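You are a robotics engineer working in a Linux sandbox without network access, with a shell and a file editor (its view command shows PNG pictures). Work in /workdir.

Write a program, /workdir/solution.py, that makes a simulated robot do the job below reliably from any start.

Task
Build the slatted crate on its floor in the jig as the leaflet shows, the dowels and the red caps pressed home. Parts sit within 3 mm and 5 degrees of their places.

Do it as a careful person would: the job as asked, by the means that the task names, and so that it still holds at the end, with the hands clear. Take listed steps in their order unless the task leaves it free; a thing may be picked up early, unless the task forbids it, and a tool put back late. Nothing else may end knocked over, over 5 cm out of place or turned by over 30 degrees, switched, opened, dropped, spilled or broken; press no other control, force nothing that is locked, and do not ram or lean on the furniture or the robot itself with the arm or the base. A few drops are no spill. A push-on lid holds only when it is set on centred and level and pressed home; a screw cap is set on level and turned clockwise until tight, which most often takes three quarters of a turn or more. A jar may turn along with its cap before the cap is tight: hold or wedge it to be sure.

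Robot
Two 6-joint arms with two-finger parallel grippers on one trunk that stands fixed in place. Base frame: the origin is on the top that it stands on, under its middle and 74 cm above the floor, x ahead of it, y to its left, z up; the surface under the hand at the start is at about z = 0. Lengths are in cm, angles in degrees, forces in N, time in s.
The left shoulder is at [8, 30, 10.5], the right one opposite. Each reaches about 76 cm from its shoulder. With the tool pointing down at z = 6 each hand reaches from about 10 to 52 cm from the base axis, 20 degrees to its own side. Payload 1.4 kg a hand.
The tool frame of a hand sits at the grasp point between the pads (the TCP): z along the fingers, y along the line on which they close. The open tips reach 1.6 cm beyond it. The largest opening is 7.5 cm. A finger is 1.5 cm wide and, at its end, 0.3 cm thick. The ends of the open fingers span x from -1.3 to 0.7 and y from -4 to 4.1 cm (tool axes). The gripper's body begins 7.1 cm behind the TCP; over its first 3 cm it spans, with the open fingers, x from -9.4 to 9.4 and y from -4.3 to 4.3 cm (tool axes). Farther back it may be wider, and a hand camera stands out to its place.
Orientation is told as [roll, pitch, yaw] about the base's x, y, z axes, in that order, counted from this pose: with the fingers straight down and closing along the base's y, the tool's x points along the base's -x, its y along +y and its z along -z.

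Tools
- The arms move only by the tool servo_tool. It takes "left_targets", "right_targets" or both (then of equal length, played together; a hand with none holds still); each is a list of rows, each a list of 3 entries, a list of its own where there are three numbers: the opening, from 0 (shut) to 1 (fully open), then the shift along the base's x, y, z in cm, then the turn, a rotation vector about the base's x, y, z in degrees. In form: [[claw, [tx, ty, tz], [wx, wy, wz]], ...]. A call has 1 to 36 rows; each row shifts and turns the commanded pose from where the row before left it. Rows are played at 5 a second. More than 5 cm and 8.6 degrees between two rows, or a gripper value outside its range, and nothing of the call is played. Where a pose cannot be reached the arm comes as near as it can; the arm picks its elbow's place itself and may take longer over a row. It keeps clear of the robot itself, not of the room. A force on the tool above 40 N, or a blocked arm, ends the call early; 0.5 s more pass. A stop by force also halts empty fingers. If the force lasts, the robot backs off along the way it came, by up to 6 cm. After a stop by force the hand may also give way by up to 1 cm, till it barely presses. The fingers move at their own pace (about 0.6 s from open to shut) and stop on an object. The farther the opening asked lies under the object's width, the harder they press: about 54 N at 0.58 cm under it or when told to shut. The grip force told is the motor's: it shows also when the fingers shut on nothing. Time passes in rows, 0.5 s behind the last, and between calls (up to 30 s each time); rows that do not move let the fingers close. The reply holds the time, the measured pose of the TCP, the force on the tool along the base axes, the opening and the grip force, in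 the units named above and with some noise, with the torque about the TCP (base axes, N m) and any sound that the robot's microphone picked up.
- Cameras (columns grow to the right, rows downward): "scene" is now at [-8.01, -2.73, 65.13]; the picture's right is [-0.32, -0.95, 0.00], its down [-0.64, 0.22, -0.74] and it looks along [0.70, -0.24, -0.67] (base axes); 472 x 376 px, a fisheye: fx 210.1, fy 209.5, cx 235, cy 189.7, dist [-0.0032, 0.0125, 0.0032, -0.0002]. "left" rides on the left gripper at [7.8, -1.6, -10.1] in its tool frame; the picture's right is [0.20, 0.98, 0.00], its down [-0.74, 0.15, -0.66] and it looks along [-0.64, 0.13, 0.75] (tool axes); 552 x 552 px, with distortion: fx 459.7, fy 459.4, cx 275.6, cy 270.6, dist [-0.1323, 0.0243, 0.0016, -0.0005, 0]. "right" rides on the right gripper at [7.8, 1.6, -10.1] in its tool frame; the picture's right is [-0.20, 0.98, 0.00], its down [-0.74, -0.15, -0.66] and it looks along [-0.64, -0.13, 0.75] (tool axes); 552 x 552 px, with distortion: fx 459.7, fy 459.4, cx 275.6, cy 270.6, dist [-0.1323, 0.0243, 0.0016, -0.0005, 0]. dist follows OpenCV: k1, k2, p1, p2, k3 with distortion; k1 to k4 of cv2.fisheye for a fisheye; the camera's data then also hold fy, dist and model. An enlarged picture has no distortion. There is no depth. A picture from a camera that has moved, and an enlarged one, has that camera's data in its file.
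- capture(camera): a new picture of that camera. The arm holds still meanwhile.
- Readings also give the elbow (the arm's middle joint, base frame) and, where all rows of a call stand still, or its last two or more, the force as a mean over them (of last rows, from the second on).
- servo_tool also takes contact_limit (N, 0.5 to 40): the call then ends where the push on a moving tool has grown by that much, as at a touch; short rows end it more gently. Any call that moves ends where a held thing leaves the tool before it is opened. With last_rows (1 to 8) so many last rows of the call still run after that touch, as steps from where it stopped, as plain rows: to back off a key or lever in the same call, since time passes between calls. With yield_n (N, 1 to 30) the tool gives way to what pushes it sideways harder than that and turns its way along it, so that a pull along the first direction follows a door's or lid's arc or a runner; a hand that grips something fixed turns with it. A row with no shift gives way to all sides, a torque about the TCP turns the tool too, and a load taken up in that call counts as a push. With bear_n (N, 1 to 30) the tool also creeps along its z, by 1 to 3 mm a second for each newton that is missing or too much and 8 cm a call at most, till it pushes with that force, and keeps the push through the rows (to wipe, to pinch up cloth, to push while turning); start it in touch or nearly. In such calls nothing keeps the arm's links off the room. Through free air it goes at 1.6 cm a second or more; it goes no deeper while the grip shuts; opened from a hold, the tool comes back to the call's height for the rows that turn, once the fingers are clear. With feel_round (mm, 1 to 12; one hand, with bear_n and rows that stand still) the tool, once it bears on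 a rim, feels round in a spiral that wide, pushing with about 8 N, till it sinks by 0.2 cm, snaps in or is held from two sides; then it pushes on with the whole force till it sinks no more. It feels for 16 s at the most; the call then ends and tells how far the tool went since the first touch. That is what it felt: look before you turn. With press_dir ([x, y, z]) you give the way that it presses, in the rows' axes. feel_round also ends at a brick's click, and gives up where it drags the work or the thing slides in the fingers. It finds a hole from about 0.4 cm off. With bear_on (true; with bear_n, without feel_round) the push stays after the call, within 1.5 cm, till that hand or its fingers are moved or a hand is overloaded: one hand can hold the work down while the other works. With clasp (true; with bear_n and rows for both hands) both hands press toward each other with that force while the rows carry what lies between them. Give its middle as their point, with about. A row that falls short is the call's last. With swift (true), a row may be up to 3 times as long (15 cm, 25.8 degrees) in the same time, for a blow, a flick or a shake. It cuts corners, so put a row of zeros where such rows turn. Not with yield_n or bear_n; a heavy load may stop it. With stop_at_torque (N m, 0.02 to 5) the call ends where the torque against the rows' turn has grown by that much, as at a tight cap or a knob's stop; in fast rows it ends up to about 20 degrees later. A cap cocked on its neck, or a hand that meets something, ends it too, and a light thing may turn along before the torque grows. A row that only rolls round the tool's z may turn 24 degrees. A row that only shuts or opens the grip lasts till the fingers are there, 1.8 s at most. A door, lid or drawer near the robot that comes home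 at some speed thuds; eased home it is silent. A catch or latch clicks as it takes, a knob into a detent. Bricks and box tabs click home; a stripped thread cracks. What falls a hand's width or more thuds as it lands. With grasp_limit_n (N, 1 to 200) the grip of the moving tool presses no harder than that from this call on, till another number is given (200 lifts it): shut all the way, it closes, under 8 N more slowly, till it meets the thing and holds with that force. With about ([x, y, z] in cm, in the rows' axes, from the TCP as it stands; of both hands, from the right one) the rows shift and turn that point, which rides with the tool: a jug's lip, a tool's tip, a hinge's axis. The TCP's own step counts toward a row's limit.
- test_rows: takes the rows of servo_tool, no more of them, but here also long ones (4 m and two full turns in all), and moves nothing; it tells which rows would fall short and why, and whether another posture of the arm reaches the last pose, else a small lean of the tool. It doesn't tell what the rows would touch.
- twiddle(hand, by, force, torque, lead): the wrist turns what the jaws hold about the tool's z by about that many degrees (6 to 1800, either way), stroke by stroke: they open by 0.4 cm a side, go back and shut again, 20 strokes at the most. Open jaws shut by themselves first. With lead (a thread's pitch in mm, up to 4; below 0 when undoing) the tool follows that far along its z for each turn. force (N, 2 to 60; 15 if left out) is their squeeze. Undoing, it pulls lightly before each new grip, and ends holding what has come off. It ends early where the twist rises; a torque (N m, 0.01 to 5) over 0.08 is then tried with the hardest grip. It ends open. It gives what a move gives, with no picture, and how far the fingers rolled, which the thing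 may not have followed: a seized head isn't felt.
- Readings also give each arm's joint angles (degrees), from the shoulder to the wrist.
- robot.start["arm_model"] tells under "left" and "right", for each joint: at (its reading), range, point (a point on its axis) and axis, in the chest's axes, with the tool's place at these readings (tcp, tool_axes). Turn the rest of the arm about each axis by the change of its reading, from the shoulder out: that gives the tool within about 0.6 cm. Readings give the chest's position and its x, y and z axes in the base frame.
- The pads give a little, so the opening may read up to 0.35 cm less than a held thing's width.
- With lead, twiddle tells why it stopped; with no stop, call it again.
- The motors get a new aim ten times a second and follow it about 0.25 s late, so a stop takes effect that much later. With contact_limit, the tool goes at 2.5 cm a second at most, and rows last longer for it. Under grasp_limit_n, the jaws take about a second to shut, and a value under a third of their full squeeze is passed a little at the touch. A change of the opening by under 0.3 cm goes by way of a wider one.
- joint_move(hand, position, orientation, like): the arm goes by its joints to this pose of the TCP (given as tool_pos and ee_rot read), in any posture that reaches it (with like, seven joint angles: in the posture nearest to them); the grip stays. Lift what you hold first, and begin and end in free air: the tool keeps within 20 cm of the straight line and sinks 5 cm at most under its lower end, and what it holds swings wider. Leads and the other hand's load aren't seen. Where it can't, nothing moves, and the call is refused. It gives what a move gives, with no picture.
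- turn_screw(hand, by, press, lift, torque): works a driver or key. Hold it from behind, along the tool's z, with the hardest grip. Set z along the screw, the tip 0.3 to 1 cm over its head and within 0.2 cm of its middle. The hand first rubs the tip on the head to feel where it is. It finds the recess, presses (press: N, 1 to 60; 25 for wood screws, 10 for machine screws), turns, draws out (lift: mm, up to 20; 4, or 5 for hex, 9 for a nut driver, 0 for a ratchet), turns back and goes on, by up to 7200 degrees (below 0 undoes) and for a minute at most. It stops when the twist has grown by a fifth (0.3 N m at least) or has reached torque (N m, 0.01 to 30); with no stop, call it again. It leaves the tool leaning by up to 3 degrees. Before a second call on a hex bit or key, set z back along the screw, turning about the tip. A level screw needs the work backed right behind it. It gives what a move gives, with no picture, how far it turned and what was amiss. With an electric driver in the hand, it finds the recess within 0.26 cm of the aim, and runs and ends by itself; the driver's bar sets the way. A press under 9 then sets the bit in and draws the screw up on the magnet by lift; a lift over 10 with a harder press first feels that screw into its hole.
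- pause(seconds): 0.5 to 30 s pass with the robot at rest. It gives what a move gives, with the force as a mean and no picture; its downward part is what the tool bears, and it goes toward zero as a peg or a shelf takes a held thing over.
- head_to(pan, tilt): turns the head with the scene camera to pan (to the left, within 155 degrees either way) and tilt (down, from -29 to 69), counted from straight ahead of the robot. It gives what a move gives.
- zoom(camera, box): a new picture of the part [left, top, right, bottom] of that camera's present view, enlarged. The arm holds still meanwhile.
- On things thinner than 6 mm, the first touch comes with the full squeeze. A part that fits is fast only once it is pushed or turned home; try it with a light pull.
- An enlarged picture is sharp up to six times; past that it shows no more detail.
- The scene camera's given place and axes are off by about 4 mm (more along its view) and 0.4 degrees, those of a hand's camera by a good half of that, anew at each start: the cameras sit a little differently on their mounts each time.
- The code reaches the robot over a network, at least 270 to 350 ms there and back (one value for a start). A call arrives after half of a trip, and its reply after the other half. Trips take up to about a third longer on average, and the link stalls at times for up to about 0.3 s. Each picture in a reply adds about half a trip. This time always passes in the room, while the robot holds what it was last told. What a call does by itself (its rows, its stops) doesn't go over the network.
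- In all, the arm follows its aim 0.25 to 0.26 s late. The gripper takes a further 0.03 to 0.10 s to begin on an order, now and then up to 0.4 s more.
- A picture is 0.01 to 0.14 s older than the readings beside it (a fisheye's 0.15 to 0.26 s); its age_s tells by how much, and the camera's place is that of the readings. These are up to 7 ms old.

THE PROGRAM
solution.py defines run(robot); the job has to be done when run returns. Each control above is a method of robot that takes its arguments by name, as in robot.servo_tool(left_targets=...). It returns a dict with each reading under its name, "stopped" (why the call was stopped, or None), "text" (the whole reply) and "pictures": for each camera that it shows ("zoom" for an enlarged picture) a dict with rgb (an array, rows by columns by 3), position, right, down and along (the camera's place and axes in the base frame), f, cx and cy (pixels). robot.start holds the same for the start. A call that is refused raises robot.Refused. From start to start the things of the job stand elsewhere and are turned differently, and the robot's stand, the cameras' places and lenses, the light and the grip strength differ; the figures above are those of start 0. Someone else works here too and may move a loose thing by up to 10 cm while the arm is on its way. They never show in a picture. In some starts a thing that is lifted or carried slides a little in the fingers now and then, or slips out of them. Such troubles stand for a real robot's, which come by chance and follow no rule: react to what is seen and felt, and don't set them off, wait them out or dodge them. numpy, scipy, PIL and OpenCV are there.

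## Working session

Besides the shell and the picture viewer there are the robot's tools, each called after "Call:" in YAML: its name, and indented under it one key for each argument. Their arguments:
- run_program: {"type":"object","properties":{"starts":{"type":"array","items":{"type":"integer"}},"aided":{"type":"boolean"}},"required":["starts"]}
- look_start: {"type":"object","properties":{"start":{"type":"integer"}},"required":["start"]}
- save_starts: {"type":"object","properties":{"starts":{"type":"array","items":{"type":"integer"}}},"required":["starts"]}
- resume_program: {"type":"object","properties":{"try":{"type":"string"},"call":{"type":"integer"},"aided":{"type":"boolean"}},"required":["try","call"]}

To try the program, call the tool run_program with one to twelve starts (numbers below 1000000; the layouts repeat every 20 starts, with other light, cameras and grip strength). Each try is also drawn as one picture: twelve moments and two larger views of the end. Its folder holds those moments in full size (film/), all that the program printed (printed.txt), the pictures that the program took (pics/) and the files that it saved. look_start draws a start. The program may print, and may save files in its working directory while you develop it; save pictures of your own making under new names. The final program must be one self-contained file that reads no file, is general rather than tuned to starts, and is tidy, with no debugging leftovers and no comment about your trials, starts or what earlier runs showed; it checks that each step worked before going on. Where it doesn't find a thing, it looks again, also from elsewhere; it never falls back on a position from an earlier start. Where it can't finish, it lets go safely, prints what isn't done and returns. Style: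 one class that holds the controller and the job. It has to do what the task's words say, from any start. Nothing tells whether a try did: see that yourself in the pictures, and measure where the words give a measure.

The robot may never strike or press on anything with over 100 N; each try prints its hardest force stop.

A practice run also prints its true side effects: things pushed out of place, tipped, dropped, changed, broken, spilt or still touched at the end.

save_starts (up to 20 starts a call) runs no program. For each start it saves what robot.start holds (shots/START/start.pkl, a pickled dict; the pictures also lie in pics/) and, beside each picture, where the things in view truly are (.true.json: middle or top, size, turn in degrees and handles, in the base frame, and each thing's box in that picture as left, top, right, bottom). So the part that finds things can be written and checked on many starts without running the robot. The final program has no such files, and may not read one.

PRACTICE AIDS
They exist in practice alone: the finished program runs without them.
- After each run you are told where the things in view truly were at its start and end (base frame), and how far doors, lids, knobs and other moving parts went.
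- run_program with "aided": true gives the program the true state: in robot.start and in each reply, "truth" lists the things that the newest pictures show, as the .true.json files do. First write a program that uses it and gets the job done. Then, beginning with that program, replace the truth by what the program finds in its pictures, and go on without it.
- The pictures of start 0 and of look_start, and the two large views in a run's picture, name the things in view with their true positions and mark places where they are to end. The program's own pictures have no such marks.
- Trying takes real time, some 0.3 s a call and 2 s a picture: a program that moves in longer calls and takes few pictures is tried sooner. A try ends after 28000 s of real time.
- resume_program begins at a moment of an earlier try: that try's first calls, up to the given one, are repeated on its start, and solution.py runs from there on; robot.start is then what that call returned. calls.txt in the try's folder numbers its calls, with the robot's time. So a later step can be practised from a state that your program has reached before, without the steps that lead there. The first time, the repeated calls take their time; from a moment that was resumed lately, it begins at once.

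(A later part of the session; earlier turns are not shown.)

```bash
cd /workdir; cat src/b_parts.py src/e_grips.py
```

```text
# ---------------------------------------------------------------- the kit
# A bar's frame is in the middle of its slat, x along it. The floor's is between
# its four holes, level with their mouths. Dowels and caps have theirs at the foot.

SLAT_HALF_WIDTH, SLAT_THICK = 1.2, 1.6
DOWEL_LENGTH, DOWEL_RADIUS, DOWEL_DEPTH = 12.4, 0.5, 1.6
CAP_HEIGHT, CAP_RADIUS, CAP_DEPTH = 2.1, 1.2, 1.2
SNAP_TRAVEL, HOLE_PLAY = 0.4, 0.05
FLOOR_TOP, RACK_FOOT, RACK_TOP = 2.8, 0.6, 3.2
DOWEL_TOP = DOWEL_LENGTH - DOWEL_DEPTH
SOCKETS = np.array([[6.0, 10, 0], [6, -10, 0], [-6, 10, 0], [-6, -10, 0]])
LONG_SIDES, SHORT_SIDES = [(0, 1), (2, 3)], [(0, 2), (1, 3)]
EDGE_ROUNDING = np.array([[0.01, 0.01, 0.09], [-0.01, -0.01, -0.01]])
LAYERS = ["long", "short", "green", "short", "long", "handle"]


def edge_marks(a, b, spacing=0.7, inset=0.25, most=22):
    """Points along an edge, short of its ends, each with the edge's direction."""
    a, b = np.array(a, float), np.array(b, float)
    along = unit(b - a)
    count = int(np.clip(size(b - a) / spacing, 4, most))
    return np.c_[np.linspace(a + inset * along, b - inset * along, count), np.tile(along, (count, 1))]


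def box_balls(low, high):
    """Points along a box's edges, and balls that fill it."""
    low, high = np.array(low, float), np.array(high, float)
    points = lattice(low, high, 0.81)
    on_edge = (np.isclose(points, low) | np.isclose(points, high)).sum(1) > 1
    radius = (high - low).min() / 2
    return np.r_[balls_at(points[on_edge], 0.0), balls_at(lattice(low + radius, high - radius, 1.5), radius)]


def box_shape(name, colour, boxes, holes=(), reach=0.0, plain=()):
    """A part made of boxes; holes are (centre, radius, 1 in a top face or -1 in a bottom face)."""
    edges = []
    for low, high in boxes:
        span = np.array([low, high]) + EDGE_ROUNDING
        for axis, first, second in itertools.product(range(3), (0, 1), (0, 1)):
            u, v = (axis + 1) % 3, (axis + 2) % 3
            ends = span.copy()
            ends[:, u], ends[:, v] = span[first, u], span[second, v]
            normals = np.eye(3)[[u, v]] * [[2 * first - 1], [2 * second - 1]]
            edges.append(Record(marks=edge_marks(*ends), normals=normals, widths=(span[1] - span[0])[[v, u]]))
    boxes = list(boxes) + list(plain)
    return Record(name=name, colour=colour, edges=edges, holes=holes, rings=None, reach=reach,
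                  solid=np.concatenate([block(*box) for box in boxes]),
                  hull=np.concatenate([corners(*box) for box in boxes]),
                  balls=np.concatenate([box_balls(*box) for box in boxes]))


def bar_shape(name, colour, reach, extra=(), plain=()):
    half = np.array([reach + 2, SLAT_HALF_WIDTH, SLAT_THICK / 2])
    holes = [(np.array([end * reach, 0, face * half[2]]), 0.54, face) for face in (1, -1) for end in (1, -1)]
    return box_shape(name, colour, [(-half, half), *extra], holes, reach, plain)


def round_shape(name, colour, profile):
    """A turned part, from its radius at each height."""
    rings = np.concatenate([circle(32) * radius + height * EZ for height, radius in profile])
    top, radius = np.max(profile, 0)
    if top > 4 * radius:
        balls = balls_at(lattice((0, 0, 0.4), (0, 0, top - 0.4), 0.4), radius)
    else:
        balls = balls_at(np.r_[rings[::2], rings[::4] * [0.5, 0.5, 1], [[0, 0, 0], [0, 0, top]]], 0.0)
    return Record(name=name, colour=colour, edges=[], holes=(), rings=rings, reach=0.0,
                  solid=column(radius, 0, top), hull=rings[::4], balls=balls)


BATTENS = [((-8, y - 1.2, -1.6), (8, y + 1.2, 0)) for y in (-10, 10)]
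SHAPES = {shape.name: shape for shape in [
    bar_shape("long", "wood", 10.0),
    bar_shape("green", "green", 10.0),
    bar_shape("short", "wood", 6.0),
    bar_shape("handle", "brown", 6.0, [((-4, -0.7, 2.6), (4, 0.7, 3.8))],
              [((-4, -0.7, 0.8), (-2.8, 0.7, 2.6)), ((2.8, -0.7, 0.8), (4, 0.7, 2.6))]),
    round_shape("dowel", "wood", [(0, 0.39), (0.11, DOWEL_RADIUS), (12.29, DOWEL_RADIUS), (DOWEL_LENGTH, 0.39)]),
    round_shape("cap", "red", [(0, CAP_RADIUS), (1.5, CAP_RADIUS), (CAP_HEIGHT, 0.6)]),
    box_shape("floor", "wood", BATTENS, [(socket, 0.52, 1) for socket in SOCKETS],
              plain=[((-8, -12, -2.2), (8, 12, -1.62))]),
]}
JIG_BOXES = [((-10.2, -14.2, -2.8), (10.2, 14.2, -2.25)),
             ((8.2, -8.8, -2.2), (9.8, 8.8, -0.9)), ((-9.8, -8.8, -2.2), (-8.2, 8.8, -0.9)),
             ((-4.5, 12.2, -2.2), (4.5, 13.8, -0.9)), ((-4.5, -13.8, -2.2), (4.5, -12.2, -0.9))]
RACK_BOX, RACK_HOLES = ((-9.6, -1.8, 0), (9.6, 1.8, RACK_TOP)), np.array([-7.5, -2.5, 2.5, 7.5])
FINGER_OUTLINE = [(-1.91, 0, 0), (-0.49, 0, 1.54), (0.62, 0, 1.54), (0.62, 0.28, 1.54), (0.62, 0.55, 0)]


def finger_outline():
    """The edges of the open fingers that their own camera sees against the room."""
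    line = np.array(FINGER_OUTLINE) + FULL_GAP / 2 * EY
    return [edge_marks(a * flip, b * flip, 0.25, 0.08)
            for flip in ([1, 1, 1], [1, -1, 1]) for a, b in zip(line, line[1:])]


def outline(shape, eye, focal):
    """The edges of a part that face the eye (in the part's frame), each as rows of point and direction."""
    if shape.rings is not None:
        return round_outline(shape.rings, eye)
    lines = []
    for edge in shape.edges:
        sight = eye - edge.marks[:, :3]
        pixels = sight @ edge.normals.T * edge.widths * focal / (sight ** 2).sum(1, keepdims=True)
        narrow, wide = pixels.min(1), pixels.max(1)
        lines.append(edge.marks[(wide > 3) & ((narrow < 0) | (narrow > 3.5))])
    for centre, radius, face in shape.holes:
        if unit(eye - centre)[2] * face > 0.3:
            lines.append(np.c_[centre + radius * circle(16), np.cross(EZ, circle(16))])
    return lines


def round_outline(rings, eye):
    sight = unit(rings.mean(0) - eye)
    across = unit(np.cross(sight, EZ + 1e-3 * EX))
    rays = rings - eye
    flat = rays @ np.array([across, np.cross(sight, across)]).T / (rays @ sight)[:, None]
    rim = rings[ConvexHull(flat).vertices]
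    lines, ends = [], []
    for a, b in zip(rim, np.roll(rim, -1, 0)):
        if size(b - a) > 1:
            lines.append(edge_marks(a, b, 0.26, 0.15, 46))
        else:
            ends.append(np.r_[(a + b) / 2, unit(b - a)])
    ends = np.array(ends)
    upper = ends[:, 2] > rings[:, 2].max() / 2
    return lines + [ends[upper], ends[~upper]]


# ---------------------------------------------------------------- ways to hold the parts
# A hold is the pose of the tool in the frame of the part.

TIP_CLEARANCE = 0.3
PRESS_PITCH = 10.4 * DEG                                          # a push straight down then runs through the wrist
PITCHES = np.array([-25, -15, -5, 3, 10, 15, 20, 25, 30, 35, 40]) * DEG


def skimming(T, gap, level):
    """The tool pose moved up or down until its lowest fingertip is just clear of a level."""
    return shifted(T, (level + TIP_CLEARANCE - carry(T, gripper("left", gap).tips)[:, 2].min()) * EZ)


def middle_of(shape):
    return (shape.hull.min(0) + shape.hull.max(0)) / 2


def is_fallen(shape, T):
    """Whether a part in this pose lies on its side or on its head."""
    return T[2, 2] < (abs(T[2, 1]) if shape.reach else 0.7)


def width_in(shape, hold):
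    return round(np.ptp(shape.hull[:, 2 if abs(hold[2, 1]) > 0.7 else 1]), 1)


def holds(shape, T):
    """The holds of a part that lies in this pose, each with its cost, the best first."""
    found = fallen_holds(shape, T) if is_fallen(shape, T) else upright_holds(shape)
    return sorted(found, key=lambda entry: entry[0])


def upright_holds(shape):
    for pitch in np.r_[PITCHES, np.array([46, 53, 60]) * DEG] if shape.name == "dowel" else PITCHES:
        cost = abs(pitch - PRESS_PITCH) / (20 * DEG)
        if shape.name == "dowel":
            for extra, height in ((0, 8.2), (0.7, 10.3)):
                yield 2 * min(cost, 0.75 + cost / 4) + extra, aimed((0, 0, height), 0, pitch)
        elif shape.name == "cap":
            yield 2 * cost, skimming(aimed((-math.sin(pitch), 0, 0), 0, pitch), 2.4, 0.1)
        else:
            for along in np.arange(-shape.reach, shape.reach + 1, 2):
                T = aimed((along - math.sin(pitch), 0, 0), 0, pitch)
                yield cost + (along / 3.5) ** 2, skimming(T, 2.4, -SLAT_THICK / 2)


def fallen_holds(shape, T):
    """Holds from above on a fallen part. They cost the less, the more they come from its top."""
    if shape.reach:
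        length, up = EX, max((EY, -EY, -EZ), key=lambda axis: T[2, :3] @ axis)
    elif T[2, 2] < -0.7:
        length, up = EX, -EZ
    else:
        length, up = EZ, unit(T[2, :3] * [1, 1, 0])
    for way, pitch in itertools.product((length, -length), np.r_[-40 * DEG, -33 * DEG, PITCHES]):
        lying = pose(np.array([way, np.cross(up, way), up]).T, middle_of(shape))
        half = carry(inverse(lying), shape.hull).max(0)
        for along in {"dowel": (-4.2, -2.5, 0, 2.5, 4.2), "cap": (0,)}.get(shape.name, (-2.5, 0, 2.5)):
            tool = aimed((along - math.sin(pitch), 0, 0), 0, pitch)
            hold = lying @ skimming(tool, 2.4, -half[2] - 0.22 * (shape.name == "dowel"))
            if shape.name == "dowel":
                yield 5 - abs(along) / 2 + 2 * hold[2, 2] * np.sign(along * way[2]), hold
            else:
                yield 3 + abs(along) / 3 + 3 * hold[2, 2] + abs(pitch - PRESS_PITCH) / 2, hold


def alike(shape, T):
    """The poses in which a part, with the same side up, looks as in this one."""
    count = 2 if shape.reach else 24
    return [T @ hinge(2, 2 * math.pi * k / count) for k in range(count)]


def turned_over(shape, T):
    return T @ hinge(0, math.pi, 2 * middle_of(shape))


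def grasps(shape, T, hold, skews):
    """Tool poses, with their costs, from which the fingers close to about this hold.

    A bar may be taken with the tool rolled or skewed; it then turns between the closing pads.
    """
    poses = [T] if is_fallen(shape, T) and T[2, 2] > -0.7 else alike(shape, T)
    found = [(0.0, U @ hold) for U in poses]
    if is_fallen(shape, T):
        length = T[:3, 0 if shape.reach else 2]
        pads = carry(T @ hold, EZ)
        level = carry(T @ hold, gripper("left", 2.4).tips)[:, 2].min() - TIP_CLEARANCE
        for roll in (-16, -8, 8, 16):
            tool = pose(turn(length * roll * DEG), pads) @ shifted(T @ hold, -pads)
            found.append((abs(roll) / 6, skimming(tool, width_in(shape, hold) + 1.2, level)))
    elif shape.reach:
        for U, roll, skew in itertools.product(poses, (-17, -12, -6, 6, 12, 17), skews):
            lean = hinge(2, skew * DEG, hold[:3, 3] + hold[:3, 2]) @ hinge(0, roll * DEG)
            tool = skimming(lean @ pose(hold[:3, :3], -hold[:3, 2]), 7.0 if skew else 3.6, -SLAT_THICK / 2)
            found.append((abs(roll) / 6 + abs(skew) / 6, U @ tool))
    return found


def letting_go(shape, hold):
    """The pose over the table's origin in which to let go of a part: as upright as the hand's bulk allows."""
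    axis, body = unit(np.cross(EZ, hold[:3, 2])), gripper("left", width_in(shape, hold) + 1.0)
    if shape.reach:
        axis = np.sign(axis) * (np.abs(axis) == np.abs(axis).max())
    poses = [pose(turn(axis * tilt * DEG)) for tilt in range(0, 180, 3)]
    for T in [hinge(1, 90 * DEG) @ hinge(2, -heading(hold[:3, 2]))] if shape.name == "dowel" else poses:
        level = min(carry(T, shape.hull)[:, 2].min(), carry(T @ hold, body.tips)[:, 2].min())
        if carry(T @ hold, body.bulges)[:, 2].min() > level + 0.6 + 4 * (1 - T[2, 2]).clip(0, 0.2):
            break
    return shifted(T, -carry(T, middle_of(shape)) * [1, 1, 0] - level * EZ)


def strain(arm, q):
    """The cost of a posture near the joints' stops, with a stretched elbow or with a twisted wrist."""
    return (max(0.0, 1.6 - joint_room(arm, q) / (5 * DEG)) + max(0.0, 3.2 - q[2] / (20 * DEG))
            + abs(q[4] - math.pi / 2) + abs(q[5]) / 2)


def bar_pose(shape, here, there, end):
    """The pose of a bar whose hole at this end opens underneath at here, the other toward there."""
    x = unit(here - there) * end
    y = unit(np.cross(EZ, x))
    R = np.array([x, y, np.cross(x, y)]).T
    return pose(R, here - R @ (end * shape.reach, 0, -SLAT_THICK / 2))


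def upright(T, p):
    """The pose at p that differs least from T while its z axis points up."""
    axis = np.cross(T[:3, 2], EZ)
    return pose(turn(unit(axis) * math.atan2(size(axis), T[2, 2])) @ T[:3, :3], p)
```

```bash
cd /workdir; cat src/a_geo.py
```

```text
"""Builds the slatted crate: four dowels, six layers of slats, four caps.

One Kalman filter holds the errors of the arms and cameras and the poses of all
parts. Each picture corrects it, by fitting the parts' outlines to its edges.
Grasps and paths are planned against that model, and each step is checked by
sight, grip width and sound before the next. Lengths are in cm, angles in radians.
"""
import itertools
import math
from functools import lru_cache
from types import SimpleNamespace as Record

import cv2
import numpy as np
from scipy import ndimage
from scipy.sparse.csgraph import dijkstra
from scipy.spatial import ConvexHull, KDTree
from scipy.spatial.transform import Rotation

DEG = math.pi / 180
EX, EY, EZ = np.eye(3)
ORIGIN = np.zeros(3)


# ---------------------------------------------------------------- poses

def pose(R=np.eye(3), p=(0, 0, 0)):
    T = np.eye(4)
    T[:3, :3], T[:3, 3] = R, p
    return T


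def turn(vector):
    return cv2.Rodrigues(np.asarray(vector, float))[0]


def turn_vector(R):
    return Rotation.from_matrix(R).as_rotvec()


def hinge(axis, angle, p=(0, 0, 0)):
    """The pose at p, turned about the x, y or z axis (0, 1, 2)."""
    T, i, j = np.eye(4), (axis + 1) % 3, (axis + 2) % 3
    T[i, i] = T[j, j] = math.cos(angle)
    T[j, i] = math.sin(angle)
    T[i, j], T[:3, 3] = -T[j, i], p
    return T


def inverse(T):
    return pose(T[:3, :3].T, -T[:3, 3] @ T[:3, :3])


def carry(T, points):
    return np.asarray(points, float) @ T[:3, :3].T + T[:3, 3]


def shifted(T, shift):
    return pose(T[:3, :3], T[:3, 3] + shift)


def small(step):
    """The pose for a shift and a turn vector, given as six numbers."""
    return pose(turn(step[3:]), step[:3])


def as_step(T):
    return np.r_[T[:3, 3], turn_vector(T[:3, :3])]


def straight(A, B, shift=1.0, angle=4 * DEG):
    """Poses from A (left out) to B, in steps of at most this shift and angle."""
    step = as_step(inverse(A) @ B)
    count = int(max(size(step[:3]) / shift, size(step[3:]) / angle)) + 1
    return [A @ small(step * (k + 1) / count) for k in range(count)]


def servo_row(opening, A, B):
    return [opening / FULL_GAP, (B - A)[:3, 3].tolist(), (turn_vector(B[:3, :3] @ A[:3, :3].T) / DEG).tolist()]


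def twist_map(T):
    """Takes a small step in the frame T to the same step in T's parent frame."""
    A = np.zeros((6, 6))
    A[:3, :3] = A[3:, 3:] = T[:3, :3]
    A[:3, 3:] = np.cross(T[:3, 3], T[:3, :3].T).T
    return A


def size(vectors):
    return np.linalg.norm(vectors, axis=-1)


def unit(vectors):
    return vectors / (size(vectors)[..., None] + 1e-12)


def heading(vector):
    return math.atan2(vector[1], vector[0])


def circle(count):
    angles = np.arange(count) * 2 * math.pi / count
    return np.c_[np.cos(angles), np.sin(angles), np.zeros(count)]


# ---------------------------------------------------------------- solids
# A solid is an array [piece, face, 4] of the planes that bound its convex pieces.

FACES = 8


def corners(low, high):
    return np.array(list(itertools.product(*zip(low, high))), float)


def lattice(low, high, spacing):
    axes = [np.linspace(a, b, math.ceil((b - a) / spacing - 1e-6) + 1) for a, b in zip(low, high)]
    return np.stack(np.meshgrid(*axes, indexing="ij"), -1).reshape(-1, 3)


def block(low, high, *cuts):
    """A box, less what lies beyond the cuts (each a point and an outward direction)."""
    planes = [np.r_[-axis, a] for axis, a in zip(np.eye(3), low)]
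    planes += [np.r_[axis, -b] for axis, b in zip(np.eye(3), high)]
    planes += [np.r_[out, -np.dot(out, point)] / size(out) for point, out in cuts]
    return np.array([planes + planes[:FACES - len(planes)]])


def column(radius, bottom, top):
    sides = np.c_[circle(6), np.full(6, -radius)]
    return np.array([np.r_[sides, [[0, 0, -1, bottom], [0, 0, 1, -top]]]])


def placed(solid, T):
    return solid @ inverse(T)


def beyond(solid, points):
    """How far each point lies outside each plane: [piece, face, point]."""
    flat = solid.reshape(-1, 4)
    return (flat[:, :3] @ points.T + flat[:, 3:]).reshape(len(solid), FACES, len(points))


def clearance(solid, balls):
    """The least gap between a solid and balls (x, y, z, radius)."""
    if not len(balls):
        return 99.0
    return (beyond(solid, balls[:, :3]).max(1).min(0) - balls[:, 3]).min()


def hidden(solid, eye, points, margin=0.0):
    """Which points the solid, grown by the margin, hides from the eye."""
    if len(points) > 1000:
        return np.concatenate([hidden(solid, eye, some, margin) for some in np.array_split(points, len(points) // 500)])
    at_eye, at_point = beyond(solid, eye[None]) - margin, beyond(solid, points) - margin
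    between = (at_eye.max((1, 2)) > 0) & ~((at_eye > 0) & (at_point > 0)).any(1).all(1)
    at_eye, at_point = at_eye[between], at_point[between]
    share = at_eye / (at_eye - at_point + 1e-12)
    enter = np.where(at_eye > 0, np.where(at_point > 0, 2, share), 0).max(1)
    leave = np.where((at_eye <= 0) & (at_point > 0), share, 1).min(1)
    return (enter < leave).any(0)


def grown(solid, margin):
    return solid - np.array([0, 0, 0, margin])


def balls_at(points, radius):
    return np.c_[points, np.broadcast_to(radius, len(points))]


def carry_balls(T, balls):
    return np.c_[carry(T, balls[:, :3]), balls[:, 3]]


# ---------------------------------------------------------------- the arms

SIDE = {"left": 1.0, "right": -1.0}
OTHER = {"left": "right", "right": "left"}
FOOT = {hand: np.array([6.0, 30 * side, 0]) for hand, side in SIDE.items()}
SHOULDER_OUT, SHOULDER_UP = 2.0, 10.5
UPPER_ARM, FOREARM, FOREARM_BEND, WRIST = 26.4, 25.224, 13.76 * DEG, 7.35
FOREARM_END = FOREARM * np.array([-math.sin(FOREARM_BEND), 0, math.cos(FOREARM_BEND)])
TOOL_TIP = np.array([4.4, 0, 16.675])
JOINT_MIN = np.array([-148, -88, 27, -88, 8, -118]) * DEG
JOINT_MAX = np.array([173, 118, 165, 88, 172, 118]) * DEG
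STIFFNESS = np.array([250, 370, 370, 12.5, 10, 6]) * 100.0        # N cm per radian
FRICTION_LAG = np.array([0.06, 0.18, 0.09, 0.39, 0.38, 0.48]) * DEG
FULL_GAP = 7.5
POINT_DOWN = np.diag([-1.0, 1.0, -1.0, 1.0])
CAMERA_MOUNT = {
    "left": small(np.r_[7.82, -1.61, -10.03, np.array([-34.36, -27.95, 74.66]) * DEG]),
    "right": small(np.r_[7.82, 1.61, -10.03, np.array([-29.51, -36.24, 96.78]) * DEG]),
}
LINK_SOLIDS = [
    block((-4, -4.5, -10.5), (5.5, 4.5, 4)),
    block((-3.3, -3.5, -3), (3.3, 3.5, 29.7)),
    np.r_[block((-9.2, -4.8, -3.5), (3.4, 4.8, 9), ((3.4, 0, 1.5), (1, 0, 1)), ((-9.2, 0, 4), (-1, 0, -1))),
          block((-9, -3.4, 6), (-3, 3.4, 27.5))],
    np.r_[block((-3.2, -3.8, -3.2), (3.2, 3.8, 4.5)), block((-8.3, -3.2, 2), (-2.5, 3.2, 10.4))],
]
PALM_SOLID = np.r_[
    block((-9.7, -4.5, -9.2), (0.8, 4.5, -6.3)),
    placed(column(2.9, -20, -9), pose(p=(-4.4, 0, 0))),
]
FINGER_SOLID = np.r_[
    block((-7.5, 0, -0.5), (0.65, 0.6, 1.65), ((-0.7, 0, 1.65), (-1, 0, 0.89)), ((0, 0.28, 1.65), (0, 1, 0.15))),
    block((-7.5, 0, -6.3), (0.65, 2, -0.5), ((-0.7, 0, 1.65), (-1, 0, 0.89)), ((0, 0.6, -0.5), (0, 1, 0.29))),
    block((-9.8, 0, -6.3), (-4.5, 2, -3.2), ((-5, 0, -3.2), (-0.38, 0, 1))),
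]


def link_poses(arm, q):
    """The frames behind each of the six joints, then the tool's."""
    side = SIDE[arm.hand]
    steps = [
        arm.parent.T @ hinge(2, -side * q[0], SHOULDER_UP * EZ),
        hinge(1, q[1], (SHOULDER_OUT, 0, 0)),
        hinge(1, q[2], (0, 0, UPPER_ARM)),
        hinge(1, q[3], FOREARM_END),
        hinge(0, -side * (q[4] - math.pi / 2), (0, 0, WRIST)),
        hinge(2, -side * q[5]),
        pose(p=TOOL_TIP),
    ]
    return np.array(list(itertools.accumulate(steps, np.matmul)))


def tool_pose(arm, q):
    return link_poses(arm, q)[6]


def joint_twists(arm, links):
    """The step of the tool, in the base frame, per radian of each joint."""
    side = SIDE[arm.hand]
    axes = links[range(6), :3, [2, 1, 1, 1, 0, 2]] * np.array([[-side], [1], [1], [1], [-side], [-side]])
    return np.r_[np.cross(links[:6, :3, 3], axes).T, axes.T]


def levers(arm, links, point):
    """The torque on each joint per newton that pushes down on the point."""
    twists = joint_twists(arm, links)
    return -(twists[2] + twists[3] * point[1] - twists[4] * point[0])


def joints_for(arm, T):
    """The joint angles for a tool pose; None beyond the arm's length."""
    side, foot = SIDE[arm.hand], arm.parent.T
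    R = foot[:3, :3].T @ T[:3, :3]
    x, y, z = (T[:3, 3] - foot[:3, 3]) @ foot[:3, :3] - R @ TOOL_TIP
    swing = math.atan2(y, x)
    R = hinge(2, -swing)[:3, :3] @ R
    pitch = math.atan2(R[0, 2], R[2, 2]) % (2 * math.pi)
    R = hinge(1, -pitch)[:3, :3] @ R
    out = math.hypot(x, y) - SHOULDER_OUT - WRIST * math.sin(pitch)
    up = z - SHOULDER_UP - WRIST * math.cos(pitch)
    cosine = (out * out + up * up - UPPER_ARM ** 2 - FOREARM ** 2) / (2 * UPPER_ARM * FOREARM)
    if abs(cosine) >= 1:
        return None
    elbow = math.acos(cosine)
    shoulder = math.atan2(out, up) - math.atan2(FOREARM * math.sin(elbow), UPPER_ARM + FOREARM * cosine)
    elbow += FOREARM_BEND
    return np.array([-side * swing, shoulder, elbow, pitch - shoulder - elbow,
                     math.pi / 2 - side * math.atan2(-R[1, 2], R[2, 2]), -side * math.atan2(-R[0, 1], R[0, 0])])


def joint_room(arm, q):
    """The angle that is left to the nearest joint stop."""
    return min((q - arm.offset - JOINT_MIN).min(), (JOINT_MAX + arm.offset - q).min())


def within_stops(arm, q, margin):
    return q.clip(JOINT_MIN + arm.offset + margin, JOINT_MAX + arm.offset - margin)


def reaching(arm, q, point, target):
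    """The posture with the same wrist that takes a point of the tool frame to a target close by."""
    for _ in range(2):
        links = link_poses(arm, q)
        twists, here = joint_twists(arm, links)[:, :3], carry(links[6], point)
        q = q + np.r_[np.linalg.solve(twists[:3] + np.cross(twists[3:].T, here).T, target - here), 0, 0, 0]
    return q


def eased(arm, q):
    """The posture kept off the joints' stops, with the fingertips in the same place."""
    return reaching(arm, within_stops(arm, q, DEG), EZ, carry(tool_pose(arm, q), EZ))


def aimed(p, yaw, pitch=0.0, roll=0.0):
    """A tool pose: fingers down, their tips then pitched toward the yaw's heading."""
    return hinge(2, yaw, p) @ hinge(0, roll) @ hinge(1, -pitch) @ POINT_DOWN


@lru_cache(maxsize=None)
def gripper(hand, gap):
    """The hand's solid in the tool frame, and the points of it that can lie lowest."""
    side = -SIDE[hand]
    finger = placed(FINGER_SOLID, pose(p=(0, gap / 2, 0)))
    camera = corners((-1.35, -1.35, -2.7), (1.35, 1.35, 0.05))
    strut = placed(block((1, -0.6, -12.7), (12.5, 0.6, -10.7)), hinge(2, side * 0.137, (-4.4, 0, 0)))
    solid = np.r_[finger, finger * [1, -1, 1, 1], PALM_SOLID, strut,
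                  placed(block(camera[0], camera[-1]), CAMERA_MOUNT[hand])]
    tips = corners((-0.7, -gap / 2 - 0.28, 1.65), (0.65, gap / 2 + 0.28, 1.65))[::2]
    wide = max(4.5, gap / 2 + 2)
    bulges = np.r_[corners((-9.8, -wide, -9.2), (0.8, wide, -5.1)), carry(CAMERA_MOUNT[hand], camera)]
    return Record(solid=solid, tips=tips, bulges=bulges)


def arm_solid(links):
    return np.concatenate([placed(solid, T) for solid, T in zip(LINK_SOLIDS, links)])


def arm_balls(arm, links):
    """Balls that cover an arm: five for its upper arm, then the rest."""
    spans = [(1, (0, 0, 0), (0, 0, 21), 5, 3.7), (2, (0, 0, 0), (-6, 0, 6), 3, 5.5),
             (2, (-6, 0, 10), (-6, 0, 24.5), 5, 4.2), (3, (-6, 0, 7), (0, 0, 7), 3, 4),
             (6, (-4.4, 0, -14), (-4.4, 0, -8), 3, 4), (6, (-7.5, 0, -7), (-1.5, 0, -7), 3, 5.5),
             (6, (-2, 0, -3), (0, 0, 0), 2, 4), (6, (1, 0, -11.5), (8.6, -1.8 * SIDE[arm.hand], -11), 3, 2.3)]
    return np.concatenate([balls_at(carry(links[k], np.linspace(a, b, n)), r) for k, a, b, n, r in spans])


def own_balls(links):
    """Balls that cover the upper arm and the elbow, which the arm's own hand can meet."""
    return np.r_[balls_at(carry(links[1], np.outer(np.arange(0, 26, 3.5), EZ)), 3.3),
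                 balls_at(carry(links[2], np.outer((0.1, 0.3, 0.5), FOREARM_END)), 4.0)]


@lru_cache(maxsize=None)
def stand_balls():
    """Balls that cover the arms' base plates and the mast of the scene camera."""
    plates = [lattice((-2.7, -9, 1), (2.7, 9, 1), 1.4) + foot for foot in FOOT.values()]
    columns = [lattice((0, 0, 3), (0, 0, 7), 2) + foot for foot in FOOT.values()]
    return np.r_[balls_at(np.concatenate(plates + [circle(20) * 4.3 + EZ]), 1.1),
                 balls_at(np.concatenate(columns + [np.linspace((0, 0, 3), (-13, 0, 60), 20)]), 3.6)]
```

```bash
cd /workdir; cat src/c_vis.py; sed -n '/^def colour_votes/,$p' src/d_map.py; cat dry.py; cat sdry.sh; cat lg.sh; cat mk.py; cat ed.py
```

```text
# ---------------------------------------------------------------- cameras and edges

OPPONENT = np.array([[1 / 3, 1 / 3, 1 / 3], [0.7, -0.7, 0], [0.4, 0.4, -0.8]], np.float32)


def make_view(picture):
    axes = np.array([picture["right"], picture["down"], picture["along"]]).T
    told = pose(Rotation.from_matrix(axes).as_matrix(), picture["position"])
    return Record(rgb=np.asarray(picture["rgb"], np.uint8), cache={}, told=told, T=told,
                  focal=np.array([picture["f"], picture.get("fy", picture["f"])], float),
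                  centre=np.array([picture["cx"], picture["cy"]], float),
                  model=picture.get("model"), dist=picture.get("dist"))


def tones_of(view):
    """The picture as brightness and two colour contrasts."""
    if "tones" not in view.cache:
        view.cache["tones"] = cv2.GaussianBlur(cv2.transform(view.rgb.astype(np.float32), OPPONENT), (0, 0), 0.7)
    return view.cache["tones"]


def pixels(view, rays):
    """Where points, given in the camera's frame, fall in the picture."""
    k = view.dist
    if view.model == "fisheye":
        angle = np.arctan2(size(rays[..., :2]), rays[..., 2])[..., None]
        flat = unit(rays[..., :2]) * angle * np.polyval([k[3], k[2], k[1], k[0], 1], angle ** 2)
    else:
        flat = rays[..., :2] / np.maximum(rays[..., 2:], 1e-3)
        if view.model:
            x, y = flat[..., :1], flat[..., 1:]
            square = np.minimum(x * x + y * y, 4)
            flat = flat * (1 + square * (k[0] + square * (k[1] + square * k[4])) + 2 * (k[2] * y + k[3] * x))
            flat = flat + square * [k[3], k[2]]
    return flat * view.focal + view.centre


def project(view, points):
    return pixels(view, carry(inverse(view.T), points))


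def in_frame(view, uv, border=3):
    return ((uv > border) & (uv < np.array(view.rgb.shape[1::-1]) - 1 - border)).all(-1)


def sample(image, uv):
    uv = np.clip(uv, -1e4, 1e4).astype(np.float32)
    return cv2.remap(image, uv, None, cv2.INTER_LINEAR, borderMode=cv2.BORDER_REPLICATE)


def edge_worth(step, brightness):
    """From 0 to 1: how clear a step in tone across two pixels is."""
    contrast = np.maximum(step / (brightness + 25) - 0.02, 0)
    return contrast / (contrast + 0.06)


def edge_field(view, blur):
    """Edge strength with its doubled direction, smeared out for a coarse search."""
    if 0 not in view.cache:
        gx, gy = (cv2.Sobel(tones_of(view), -1, *order) / 4 for order in ((1, 0), (0, 1)))
        field = np.dstack([(gx * gx - gy * gy).sum(2), 2 * (gx * gy).sum(2)])
        view.cache[0] = unit(field) * edge_worth(np.sqrt(size(field)), tones_of(view)[..., 0])[..., None] ** 2
    if blur not in view.cache:
        view.cache[blur] = cv2.GaussianBlur(view.cache[0], (0, 0), blur) * (math.hypot(blur, 1.5) / 1.5)
    return view.cache[blur]


def linearise(view, Y, marks):
    """Pixels of the marks at pose Y, their edges' normals, and their motion per step of Y."""
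    R = Y[:3, :3]
    rays = carry(Y, marks[:, :3])
    uv = pixels(view, rays + 0.01 * np.r_[[[0, 0, 0]], R.T][:, None])
    slide = (uv[1:] - uv[0]).transpose(1, 2, 0) / 0.01
    along = unit(np.einsum("nij,nj->ni", slide, marks[:, 3:6]))
    return uv[0], along[:, ::-1] * [1, -1], np.concatenate([slide, np.cross(marks[:, None, :3], slide)], 2)


def nearest_edges(view, uv, normals, spread):
    """For each mark the offset of the likeliest edge along its normal, and that edge's worth."""
    offsets = np.arange(-2.5 * spread - 2, 2.5 * spread + 2.1, 0.5)
    lines = uv[:, None] + offsets[:, None] * normals[:, None]
    along = (normals[:, ::-1] * [1.2, -1.2])[:, None]
    tones = (sample(tones_of(view), lines + along) + sample(tones_of(view), lines - along)) / 2
    steps = size(tones[:, 4:] - tones[:, :-4])
    before, here, after = steps[:, :-2], steps[:, 1:-1], steps[:, 2:]
    worth = edge_worth(here, tones[:, 3:-3, 0]) * ((here >= before) & (here > after))
    offsets = offsets[3:-3]
    best = np.arange(len(uv)), (worth * np.exp(-0.5 * (offsets / spread) ** 2)).argmax(1)
    bend = np.maximum(2 * here[best] - before[best] - after[best], 1e-3)
    return offsets[best[1]] + np.clip((after[best] - before[best]) / bend, -1, 1) / 4, worth[best]


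def refine(view, Y, prior, marks, step, spreads):
    """Pulls the marks onto the picture's edges, from the pose Y plus a step."""
    line = marks[:, 6].astype(int)
    for spread in spreads:
        uv, normals, motion = linearise(view, Y @ small(step), marks)
        offset, worth = nearest_edges(view, uv, normals, spread)
        worth = worth * in_frame(view, uv)
        rows = np.einsum("ni,nij->nj", normals, motion)
        target = offset + rows @ step
        shared = 0.3 ** 2 + (0.012 * size(rows[:, :3])) ** 2
        trust = worth / (0.4 ** 2 + shared * np.bincount(line, worth)[line] / 2)
        for scale in (spread, spread * 0.6):
            agree = 1 / (1 + ((target - rows @ step) / scale) ** 2) ** 2
            weighted = rows.T * trust * agree
            step = np.linalg.solve(weighted @ rows + prior, weighted @ target)
    hits = worth * np.exp(-0.5 * ((target - rows @ step) / 0.9) ** 2)
    root = np.sqrt(trust * agree)
    return Record(step=step, rows=rows * root[:, None], target=target * root, hits=hits, marks=marks,
                  support=hits.mean(), surprise=step @ prior @ step)


def fit_outline(view, Y, covariance, marks_at):
    """Fits an outline whose pose in the camera's frame is about Y. None if too little of it shows."""
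    marks = marks_at(Y)
    if len(marks) < 12:
        return None
    covariance = covariance + 1e-9 * np.eye(6)
    prior = np.linalg.inv(covariance)
    uv, normals, motion = linearise(view, Y, marks)
    rows = np.einsum("ni,nij->nj", normals, motion)
    doubt = math.sqrt(((rows @ covariance) * rows).sum(1).max())
    blur = int(np.clip(round(doubt / 5), 1, 7))
    starts = [np.zeros(6)]
    if doubt > 1.5:
        draws = np.random.default_rng(0).normal(0, 1.3, (int(np.clip(150 * doubt, 400, 4000)), 6))
        steps = draws @ np.linalg.cholesky(covariance).T
        some = slice(None, None, len(marks) // 100 + 1)
        facing = np.c_[normals[some, 0] ** 2 - normals[some, 1] ** 2, 2 * normals[some].prod(1)]
        spots = uv[some] + (steps @ motion[some].reshape(-1, 6).T).reshape(len(steps), -1, 2)
        score = np.clip((sample(edge_field(view, blur), spots) * facing).sum(2), 0, 1).mean(1)
        moves = steps @ rows[some].T
        for _ in range(3 if doubt < 6 else 7):
            best = score.argmax()
            starts.append(steps[best])
            score[np.abs(moves - moves[best]).max(1) < 2 + 2 * blur] = -1
    spreads = [s for s in (10, 6, 3.5) if s < 2.5 * blur] + [2, 1.3]
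    fit = max((refine(view, Y, prior, marks, start, spreads) for start in starts),
              key=lambda fit: fit.support - 0.008 * fit.surprise)
    marks = marks_at(Y @ small(fit.step)) if doubt > 1.5 else marks
    return refine(view, Y, prior, marks, fit.step, [1.3, 1.3]) if len(marks) >= 12 else None


def ends_agree(shape, fit):
    """False if a bar's fit rests on its sides alone while one of its ends should be in view."""
    crosswise = np.abs(fit.marks[:, 3]) < 0.8
    ends = [fit.hits[crosswise & (end * fit.marks[:, 0] > shape.reach - 1)] for end in (1, -1)]
    return not shape.reach or all(len(hits) < 14 or hits.mean() > 0.2 for hits in ends)


def shown_marks(view, Y, lines, screen):
    """Point, direction and line number of each mark that is in the picture and not behind the screen."""
    marks = np.concatenate([np.c_[line, np.full(len(line), k)] for k, line in enumerate(lines)])
    marks = marks[in_frame(view, pixels(view, carry(Y, marks[:, :3])))]
    return marks[~hidden(screen, np.zeros(3), carry(Y, marks[:, :3]))]

def colour_votes(view, colour, points, solids):
    """For each point: 1 if it shows this colour against the table, -2 if it shows another, else about 0."""
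    eye, uv = view.T[:3, 3], project(view, points)
    shown = in_frame(view, uv)
    shown[shown] = ~hidden(np.r_[view.screen, solids], eye, points[shown])
    mask = has_colour(tint_off_table(view, cv2.GaussianBlur(view.rgb, (0, 0), 1.0)), colour)
    alike_seen = shown.copy()
    alike_seen[shown] = mask[tuple(np.round(uv[shown]).astype(int).T[::-1])]
    rays = points[alike_seen] - eye
    votes = -2.0 * shown
    votes[alike_seen] = 1 - 0.8 * hidden(solids, eye, eye - rays * eye[2] / np.minimum(rays[:, 2:], -1))
    return votes


def likely_axes(votes, shape):
    """The middles and directions, in a grid of half centimetres, of the rods that gather most votes."""
    chance, cells = np.random.default_rng(0), np.argwhere(votes > 0.45 * max(votes.max(), 1))
    if len(cells) < 2:
        return []
    span = np.ptp(shape.hull, axis=0).max()
    rod = np.linspace(1 - span, span - 1, round(span) + 1)[:, None]
    first, second = cells[chance.integers(len(cells), size=(2, 6000))] + chance.uniform(-0.5, 0.5, (2, 6000, 3))
    middles, axes = (first + second) / 2, unit(first - second)
    smooth = ndimage.gaussian_filter(votes, 0.4 * np.ptp(shape.hull[:, 1]), mode="nearest")

    def gathered(middles, axes):
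        points = middles[:, None] + rod * axes[:, None]
        return ndimage.map_coordinates(smooth, points.T, order=1, mode="grid-constant", cval=-2).mean(0)

    scores, found = gathered(middles, axes), []
    for _ in range(3):
        middle, axis = middles[scores.argmax()], axes[scores.argmax()]
        for step in (3, 2, 1, 0.5):
            near = middle + chance.normal(0, step / 2, (400, 3)) + chance.normal(0, step, (400, 1)) * axis
            turned = unit(axis + chance.normal(0, step / 2 / span, (400, 3)))
            near[0], turned[0] = middle, axis
            best = gathered(near, turned).argmax()
            middle, axis = near[best], turned[best]
        found.append((middle, axis))
        scores[size(np.cross(middles - middle, axis)) < 5] = -99
    return found


def poses_along(shape, middle, axis):
    """The ways in which a part may lie with its length along this axis."""
    slope = hinge(2, heading(axis), middle) @ hinge(1, -math.asin(axis[2]))
    if shape.name == "cap":
        ways = [hinge(2, k * 45 * DEG, middle) @ hinge(1, 90 * DEG) for k in range(8)]
        return [T @ pose(p=-0.9 * EZ) for T in [pose(p=middle), hinge(0, math.pi, middle)] + ways]
    if shape.name == "dowel":
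        return [slope @ hinge(1, 90 * DEG) @ pose(p=-DOWEL_LENGTH / 2 * EZ)]
    rolls = (0, -30, 30, -65, 65, -95, 95) if shape.name == "handle" else (0, -30, 30, -60, 60, 90)
    return [slope @ hinge(0, roll * DEG) for roll in rolls]


def tidied(shape, T):
    """Of the poses in which a part looks the same, the most upright one; a round part's has its y axis level."""
    if T[2, 2] < 0 and shape.name not in ("handle", "cap"):
        T = turned_over(shape, T)
    return T if shape.reach else T @ hinge(2, heading(T[2, :2]))

# kinematic dry run of the planners from a saved state
from c22 import *
import traceback
FRICTION_LAG*=0
def dry(f,verbose=False):
    d=state(f); d.out=sys.stdout if verbose else io.StringIO(); S=Record(t=0,calls=0,pics=0,ev=[]); d.reading=dict(d.reading)
    for a in d.arms.values():
        a.q=PARKED-d.error_map(a,PARKED,a.sense)@d.state[a.at]; a.command=tool_pose(a.told,a.q); a.bias*=0
    def ask(control,**kw):
        r=d.reading; S.calls+=1; h=list(kw)[0][:-8]; a=d.arms[h]; rows=kw[h+'_targets']; S.t+=.2*len(rows)+.9
        assert max(size(np.array(x[1])) for x in rows)<5 and max(size(np.array(x[2])) for x in rows)<8.6,'row too long'
        r[h+'_tool_pos']=a.command[:3,3]; r[h+'_ee_rot']=Rotation.from_matrix((a.command@POINT_DOWN)[:3,:3]).as_euler('xyz',degrees=True)
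        r[h+'_finger_gap']=a.opening or width_of(S.thing.shape)-.1; r['stopped']=None; r['text']=''; r['time_s']=round(S.t); return r
    def view(*a): S.pics+=1; S.t+=.6; return Record(n=0)
    pk=d.pick; br=d.bring; sd=d.set_down
    def pick(p,*a,**k): S.thing=p.thing; S.ev.append(f' {p.arm.hand[0].upper()}{p.thing.shape.name[0]}{p.cost:.0f}'); return pk(p,*a,**k)
    def bring(arm,g,pts):
        r=br(arm,g,pts); S.ev.append(f'w{size(d.where(d.watcher.camera)[:3,3]-pts.mean(0)):.0f}' if d.watcher else '!'); return r
    def set_down(*a): S.ev.append('>'); return sd(*a)
    d.ask=ask; d.hand_view=d.scene_view=view; d.study=lambda v,*a:v; d.sight=lambda *a:True; d.pick=pick; d.bring=bring; d.set_down=set_down
    d.feed=lambda arm,p,t:(d.nudge(arm,carry(arm.load.T,p),t),True)[1]; d.n=0; d.press=lambda arm,*a:(d.lower(arm,.4),True)[1]; t=time.time()
    try:
        while d.todo: n,st,ar=d.todo[0]; st(*ar); d.todo.pop(0)
        msg='ok'
    except RuntimeError as e: msg='FAIL '+str(e)+' @'+' '.join(x.name for x in traceback.extract_tb(e.__traceback__)[2:] if x.name!='g')
    print(f[-9:-4],msg,'t',round(S.t),'calls',S.calls,'pics',S.pics,'cpu',round(time.time()-t),''.join(S.ev),flush=True); return d
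if __name__=='__main__':
    for k in sys.argv[1:]:
        if k!='-v': dry(f'v/st_{k}.pkl','-v' in sys.argv)
timeout 550 python dry.py 0 1 2 3 4 5 > o1.txt 2>&1 & timeout 550 python dry.py 7 10 11 12 13 15 > o2.txt 2>&1; wait; cat o1.txt o2.txt | grep -v '^    '
# lg.sh RUN [from to] : log without views ; V=1 with views
f=$(ls -d runs/*$1)/log.txt
awk -v a=${2:-0} -v b=${3:-99999} -v V=${V:-0} '/Traceback/{tb=1} tb{ if($1=="File") printf "%s ",$NF; else if(/^[A-Z]/) print; next} $1>=a && $1<=b && (V || $2!="v")' $f | sed 's/  */ /g; s/\[ /[/g' | cut -c1-${W:-200}
import sys,glob,base64,zlib
s=''.join(open(f).read() for f in sorted(glob.glob('/workdir/src/[a-w]_*.py')))
if 'final' in sys.argv: s=''.join(l for l in s.splitlines(True) if '#DEV' not in l)
else:
    s+=open('/workdir/src/z_dev.py').read()
    for a in sys.argv[1:]:
        if a.endswith('.pkl'): s=s.replace('RESUME=None','RESUME=%r'%base64.b64encode(zlib.compress(open(a,'rb').read())))
        elif a.isdigit(): s=s.replace('STOP_AFTER=99','STOP_AFTER='+a)
        else: s+=open(a).read()
compile(s,'s','exec'); open('/workdir/solution.py','w').write(s); print(len(s.splitlines()),'lines')
def sub(p,a,b):
    import glob
    p=glob.glob('/workdir/src/'+p+'*')[0]; s=open(p).read(); assert s.count(a)==1,(p,a,s.count(a)); open(p,'w').write(s.replace(a,b))
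def put(p,name,text):
    """replace a function or method by name"""
    import glob,re
    p=glob.glob('/workdir/src/'+p+'*')[0]; L=open(p).read().split('\n')
    i=[k for k,l in enumerate(L) if re.match(r'(    )?def '+name+r'\(',l)]; assert len(i)==1,(name,i); i=i[0]
    ind=len(L[i])-len(L[i].lstrip()); j=i+1
    while j<len(L) and (not L[j].strip() or len(L[j])-len(L[j].lstrip())>ind): j+=1
    k=j
    while not L[k-1].strip(): k-=1
    L[i:(k if text else j)]=text.strip('\n').split('\n') if text else []
    open(p,'w').write('\n'.join(L))
```

```bash
cd /workdir; W=170 sh lg.sh 018_start216 0 420 | head -120; cat c22.py; ls runs/018_start216 | head -50 | tr '\n' ' '
```

```text
87 fit_dowel (0,) === t 187.6 real 243
87 pick left dowel [23.8 -1. 0.6] cost 0.1 gap 3.6 at [0. 0. 8.2] pitch/roll [9.9 -0.1] q [59. 20. 88. 62. 89. -1.]
95 stand_dowel left
107 settled [-0. 0.2 -0.4]
110 line_up [0.1 0.4 -0.6] [-0.1 0.1 0.1]
111 feed [0.1 -0. 0.6] 0.9 [-4.7, -2.4, 0.7]
113 lower 0.75 [-0.4 -0.3 1.7] [5.8, 3.6, 7.5]
114 press 12 False [-0.3 0.5 -2. ] [3.5, 2.6, 12.3] [-0.1 0.1 -0.2 0.2 -0. -0.1]
115 press 17 False [-0.9 1.4 -3.8] [2.3, 0.8, 16.2] [-0.2 0.2 -0.3 0.3 0.1 -0.1]
116 ! ['heard: snap']
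116 press 21 True [-0.7 1.4 -7. ] [-1.3, -0.8, 14.4] [-0.2 0.3 -0.4 0.4 -0. -0.1]
125 fit_dowel (2,) === t 259.7 real 345
125 pick left dowel [28.8 -0.8 0.6] cost 0.1 gap 3.6 at [-0. -0. 8.2] pitch/roll [9. -0.5] q [53. 28. 78. 66. 89. -7.]
134 stand_dowel left
146 settled [1.2 0.9 -0. ]
149 line_up [1.4 1.2 -0.3] [-0.2 -0.2 -0. ]
154 settled [0.4 0.4 0.1]
157 line_up [0.7 0.4 0. ] [-0.2 -0.2 0. ]
159 feed [-0.4 -0.5 1.8] 0.2 [-1.4, -0.5, 0.0]
161 lower 0.89 [-0.4 -0.4 1.6] [2.7, 3.2, 7.6]
162 press 12 False [-0.3 -0.2 -1. ] [0.6, 0.8, 10.7] [-0. 0. -0. 0.1 -0. -0. ]
163 press 17 False [-0.2 -0.2 -2.5] [1.2, 2.5, 15.9] [0.1 -0. 0. 0. 0.2 -0.1]
164 press 21 False [-0.1 0.1 -3.6] [-0.7, 0.6, 19.5] [0.1 0.1 -0.1 0.1 0.2 -0.1]
165 ! ['heard: snap']
165 press 25 True [-0.3 0.2 -7.2] [0.9, 1.3, 19.2] [0. 0.1 -0.1 0.1 0.2 -0.1]
174 fit_dowel (1,) === t 354.3 real 492
174 pick left dowel [33.8 -0.8 0.6] cost 0.1 gap 3.6 at [0. -0. 8.2] pitch/roll [9. -0.7] q [48. 36. 65. 70. 88. -12.]
186 stand_dowel left
196 settled [0.3 -0.1 0.1]
199 line_up [0.5 0.2 -0.2] [0. -0.2 -0. ]
200 feed [0.4 0. 0.9] -2.4 [-5.5, -0.3, -1.5]
202 lower 0.75 [-0.2 -0. 2.9] [1.3, 0.3, 6.3]
203 press 12 False [0.2 0.6 -2. ] [-3.5, -0.9, 6.5] [-0.1 0. -0.1 0. -0.1 -0. ]
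204 press 17 False [0.3 0.9 -3.7] [1.1, -0.6, 15.2] [-0.2 0.3 -0.4 0.3 -0.1 -0.1]
205 press 21 False [0.1 0. -5.6] [0.6, -0.7, 15.0] [-0. 0.1 -0.2 0.1 -0.1 -0. ]
206 ! ['heard: snap']
206 press 25 True [0.4 0.5 -9.1] [-2.2, -0.2, 18.4] [-0.1 0.5 -0.7 0.6 -0.1 -0. ]
215 fit_dowel (3,) === t 435.1 real 609
215 pick left dowel [38.8 -0.9 0.6] cost 0.5 gap 4.4 at [0. -0. 8.2] pitch/roll [14.5 -0.4] q [42. 40. 59. 67. 89. -2.]
226 stand_dowel left
238 settled [-0.2 0.1 -0.6]
241 line_up [0.2 -0.1 -0.2] [0.1 0.1 0. ]
242 feed [-0.1 -0.1 0.2] -1.5 [-3.7, -1.0, 0.4]
244 lower 0.69 [-0.1 -0. 2.2] [-0.2, 0.1, 7.6]
245 press 12 False [0.2 0.3 -0.5] [0.0, -0.3, 9.2] [-0.1 0. -0. -0. 0. 0. ]
246 press 17 False [-0.1 0. -1.9] [3.3, 0.5, 11.7] [-0. 0.1 -0.1 0.1 -0. -0. ]
247 press 21 False [-0.6 0.5 -3.1] [0.8, -0.7, 17.8] [-0.1 -0.3 0.3 -0.2 0. -0.1]
248 press 25 False [-0.2 0.4 -5. ] [0.9, 0.1, 14.8] [-0. 0.2 -0.1 0.2 0.1 -0. ]
249 ! ['heard: snap']
249 press 29 True [-0.8 -0.5 -7.6] [0.6, 0.3, 19.9] [0.2 -0.1 0. 0.1 0.1 0.1]
258 fit_bar ('long', (0, 1), 0) === t 516.3 real 728
258 pick left long [13.8 74.3 0.8] cost 2.8 gap 4.4 at [1.6 0. 1.3] pitch/roll [25.1 -0. ] q [-79. 33. 86. 36. 87. -8.]
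271 thread left
274 settled [0.4 0.1 -0. ]
277 line_up [0.8 0.6 -0.1] [-0.1 0.1 -0.4]
280 settled [0.4 0.2 0. ]
283 line_up [1. 0.4 0.2] [0. 0.1 -0.4]
284 settled [0.2 0.2 -0.1]
287 line_up [0.9 0.5 0.2] [0. 0.1 -0.4]
289 feed [-1.1 -0.3 -0.6] -2.4 [-5.2, -1.3, -2.9]
290 entered -1.0 [-0.3 -0.1 -4.6]
291 settled [-0.2 0. -0.5]
294 line_up [1.2 -0.4 -0.6] [-0.3 0.1 0.2]
296 settled [0.3 -0.2 -0.6]
299 line_up [1.1 -0.1 -0.5] [-0.3 0.1 0.1]
301 settled [0. -0.3 -0. ]
304 line_up [0.8 -0.1 0.4] [-0.1 0.1 0.1]
306 feed [-0.1 -0.3 1.3] 1.8 [-0.1, -0.9, 1.6]
309 entered -1.0 [-0.4 -0.2 -9.3]
309 entered 1.0 [0.4 -0. -2.5]
315 fit_bar ('long', (2, 3), 0) === t 595.7 real 857
315 pick left long [33.1 67.6 0.8] cost 1.2 gap 4.4 at [-0.2 0. 1.2] pitch/roll [10.1 -0. ] q [-54. 49. 59. 64. 96. 34.]
330 thread left
336 settled [0.5 -0.3 0.3]
339 line_up [0.7 0.2 0.2] [0.2 0.4 -0. ]
341 feed [-0.6 -0.3 -0.5] 0.2 [-2.0, 0.0, -1.5]
342 entered -1.0 [-0.1 -0.2 -4.4]
344 settled [0.1 -0.4 0.6]
347 line_up [0.5 -0.1 0.9] [0. 0.2 0.1]
351 feed [-0. -0.1 0.8] 2.5 [-1.1, -0.5, 0.8]
354 entered -1.0 [0.1 0. -9.2]
354 entered 1.0 [0.2 0.3 -3.3]
360 fit_bar ('short', (0, 2), 1) === t 664.6 real 957
360 pick left short [13.8 45.7 0.8] cost 0.7 gap 4.4 at [0.2 -0. 1.2] pitch/roll [10. -0.1] q [-62. -16. 142. 44. 92. 8.]
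373 thread left
379 settled [-0.3 -0. -0.3]
382 line_up [0.1 0. -0.3] [0.1 -0.2 0.2]
383 feed [-1.1 -0.9 0.7] -2.4 [0.4, -0.3, 1.8]
384 entered 1.0 [-0.9 -0.7 -3.8]
385 settled [-0. -0. 0.8]
388 line_up [0. 0.2 0.7] [-0.5 -0.4 0.2]
389 feed [-1. -0.5 0.3] -4.4 [-2.4, -0.1, -0.7]
392 entered 1.0 [-0.2 0.3 -9.9]
392 entered -1.0 [-0.4 -0.5 -4. ]
398 fit_bar ('short', (1, 3), 1) === t 721.4 real 1043
398 pick left short [8.1 14.1 0.8] cost 0.3 gap 4.4 at [0.2 0. 1.2] pitch/roll [10. 0.] q [83. -22. 145. 50. 82. -49.]
402 ! ["left hand out of reach, approached as far as the arm can: row 6 (row 6: the arm would meet the robot's body; short by 0.3 cm and 0.0 degrees)"]
402 SETBACK the left arm stopped (out of reach) @ fit_bar fetch pick glide follow play
403 fit_bar ('short', (1, 3), 1) === t 737.6 real 1058
403 pick left short [8.1 14.1 0.8] cost 0.3 gap 4.4 at [0.2 0. 1.2] pitch/roll [10. 0.] q [82. -22. 145. 50. 82. -50.]
420 thread left
from rp import *
def top(d):
    k=3; im=np.full((90*k,190*k,3),255,np.uint8); px=lambda p:(int((95-p[1])*k),int((75-p[0])*k))
    for p in d.unsafe: cv2.circle(im,px(p),2,(200,200,200),-1)
    for B,c in ((d.obstacles(),(0,120,0)),(d.furniture[d.furniture[:,2]<5],(0,0,0)),(d.clutter,(255,0,0)),(d.clutter[d.clutter[:,2]>5],(0,0,255))):
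        for p in B: cv2.circle(im,px(p),1,c,-1)
    return im
def state(f):
    d=Dev(Replay('011_start0'),io.StringIO()); d.restore(open(f,'rb').read()); d.checkpoint=lambda:None; return d
if __name__=='__main__': sheet([top(state(f)) for f in sys.argv[1:]],cols=4,size=340,labels=sys.argv[1:])
calls.txt film film.png log.pkl log.txt moves.pkl pics printed.txt solution.py state1001.pkl state1049.pkl state1094.pkl state1142.pkl state1174.pkl state1243.pkl state125.pkl state1253.pkl state1312.pkl state1322.pkl state1381.pkl state1440.pkl state1450.pkl state1486.pkl state174.pkl state215.pkl state258.pkl state315.pkl state360.pkl state398.pkl state402.pkl state403.pkl state469.pkl state535.pkl state581.pkl state637.pkl state758.pkl state806.pkl state87.pkl state884.pkl state891.pkl state937.pkl state944.pkl views.pkl 
```

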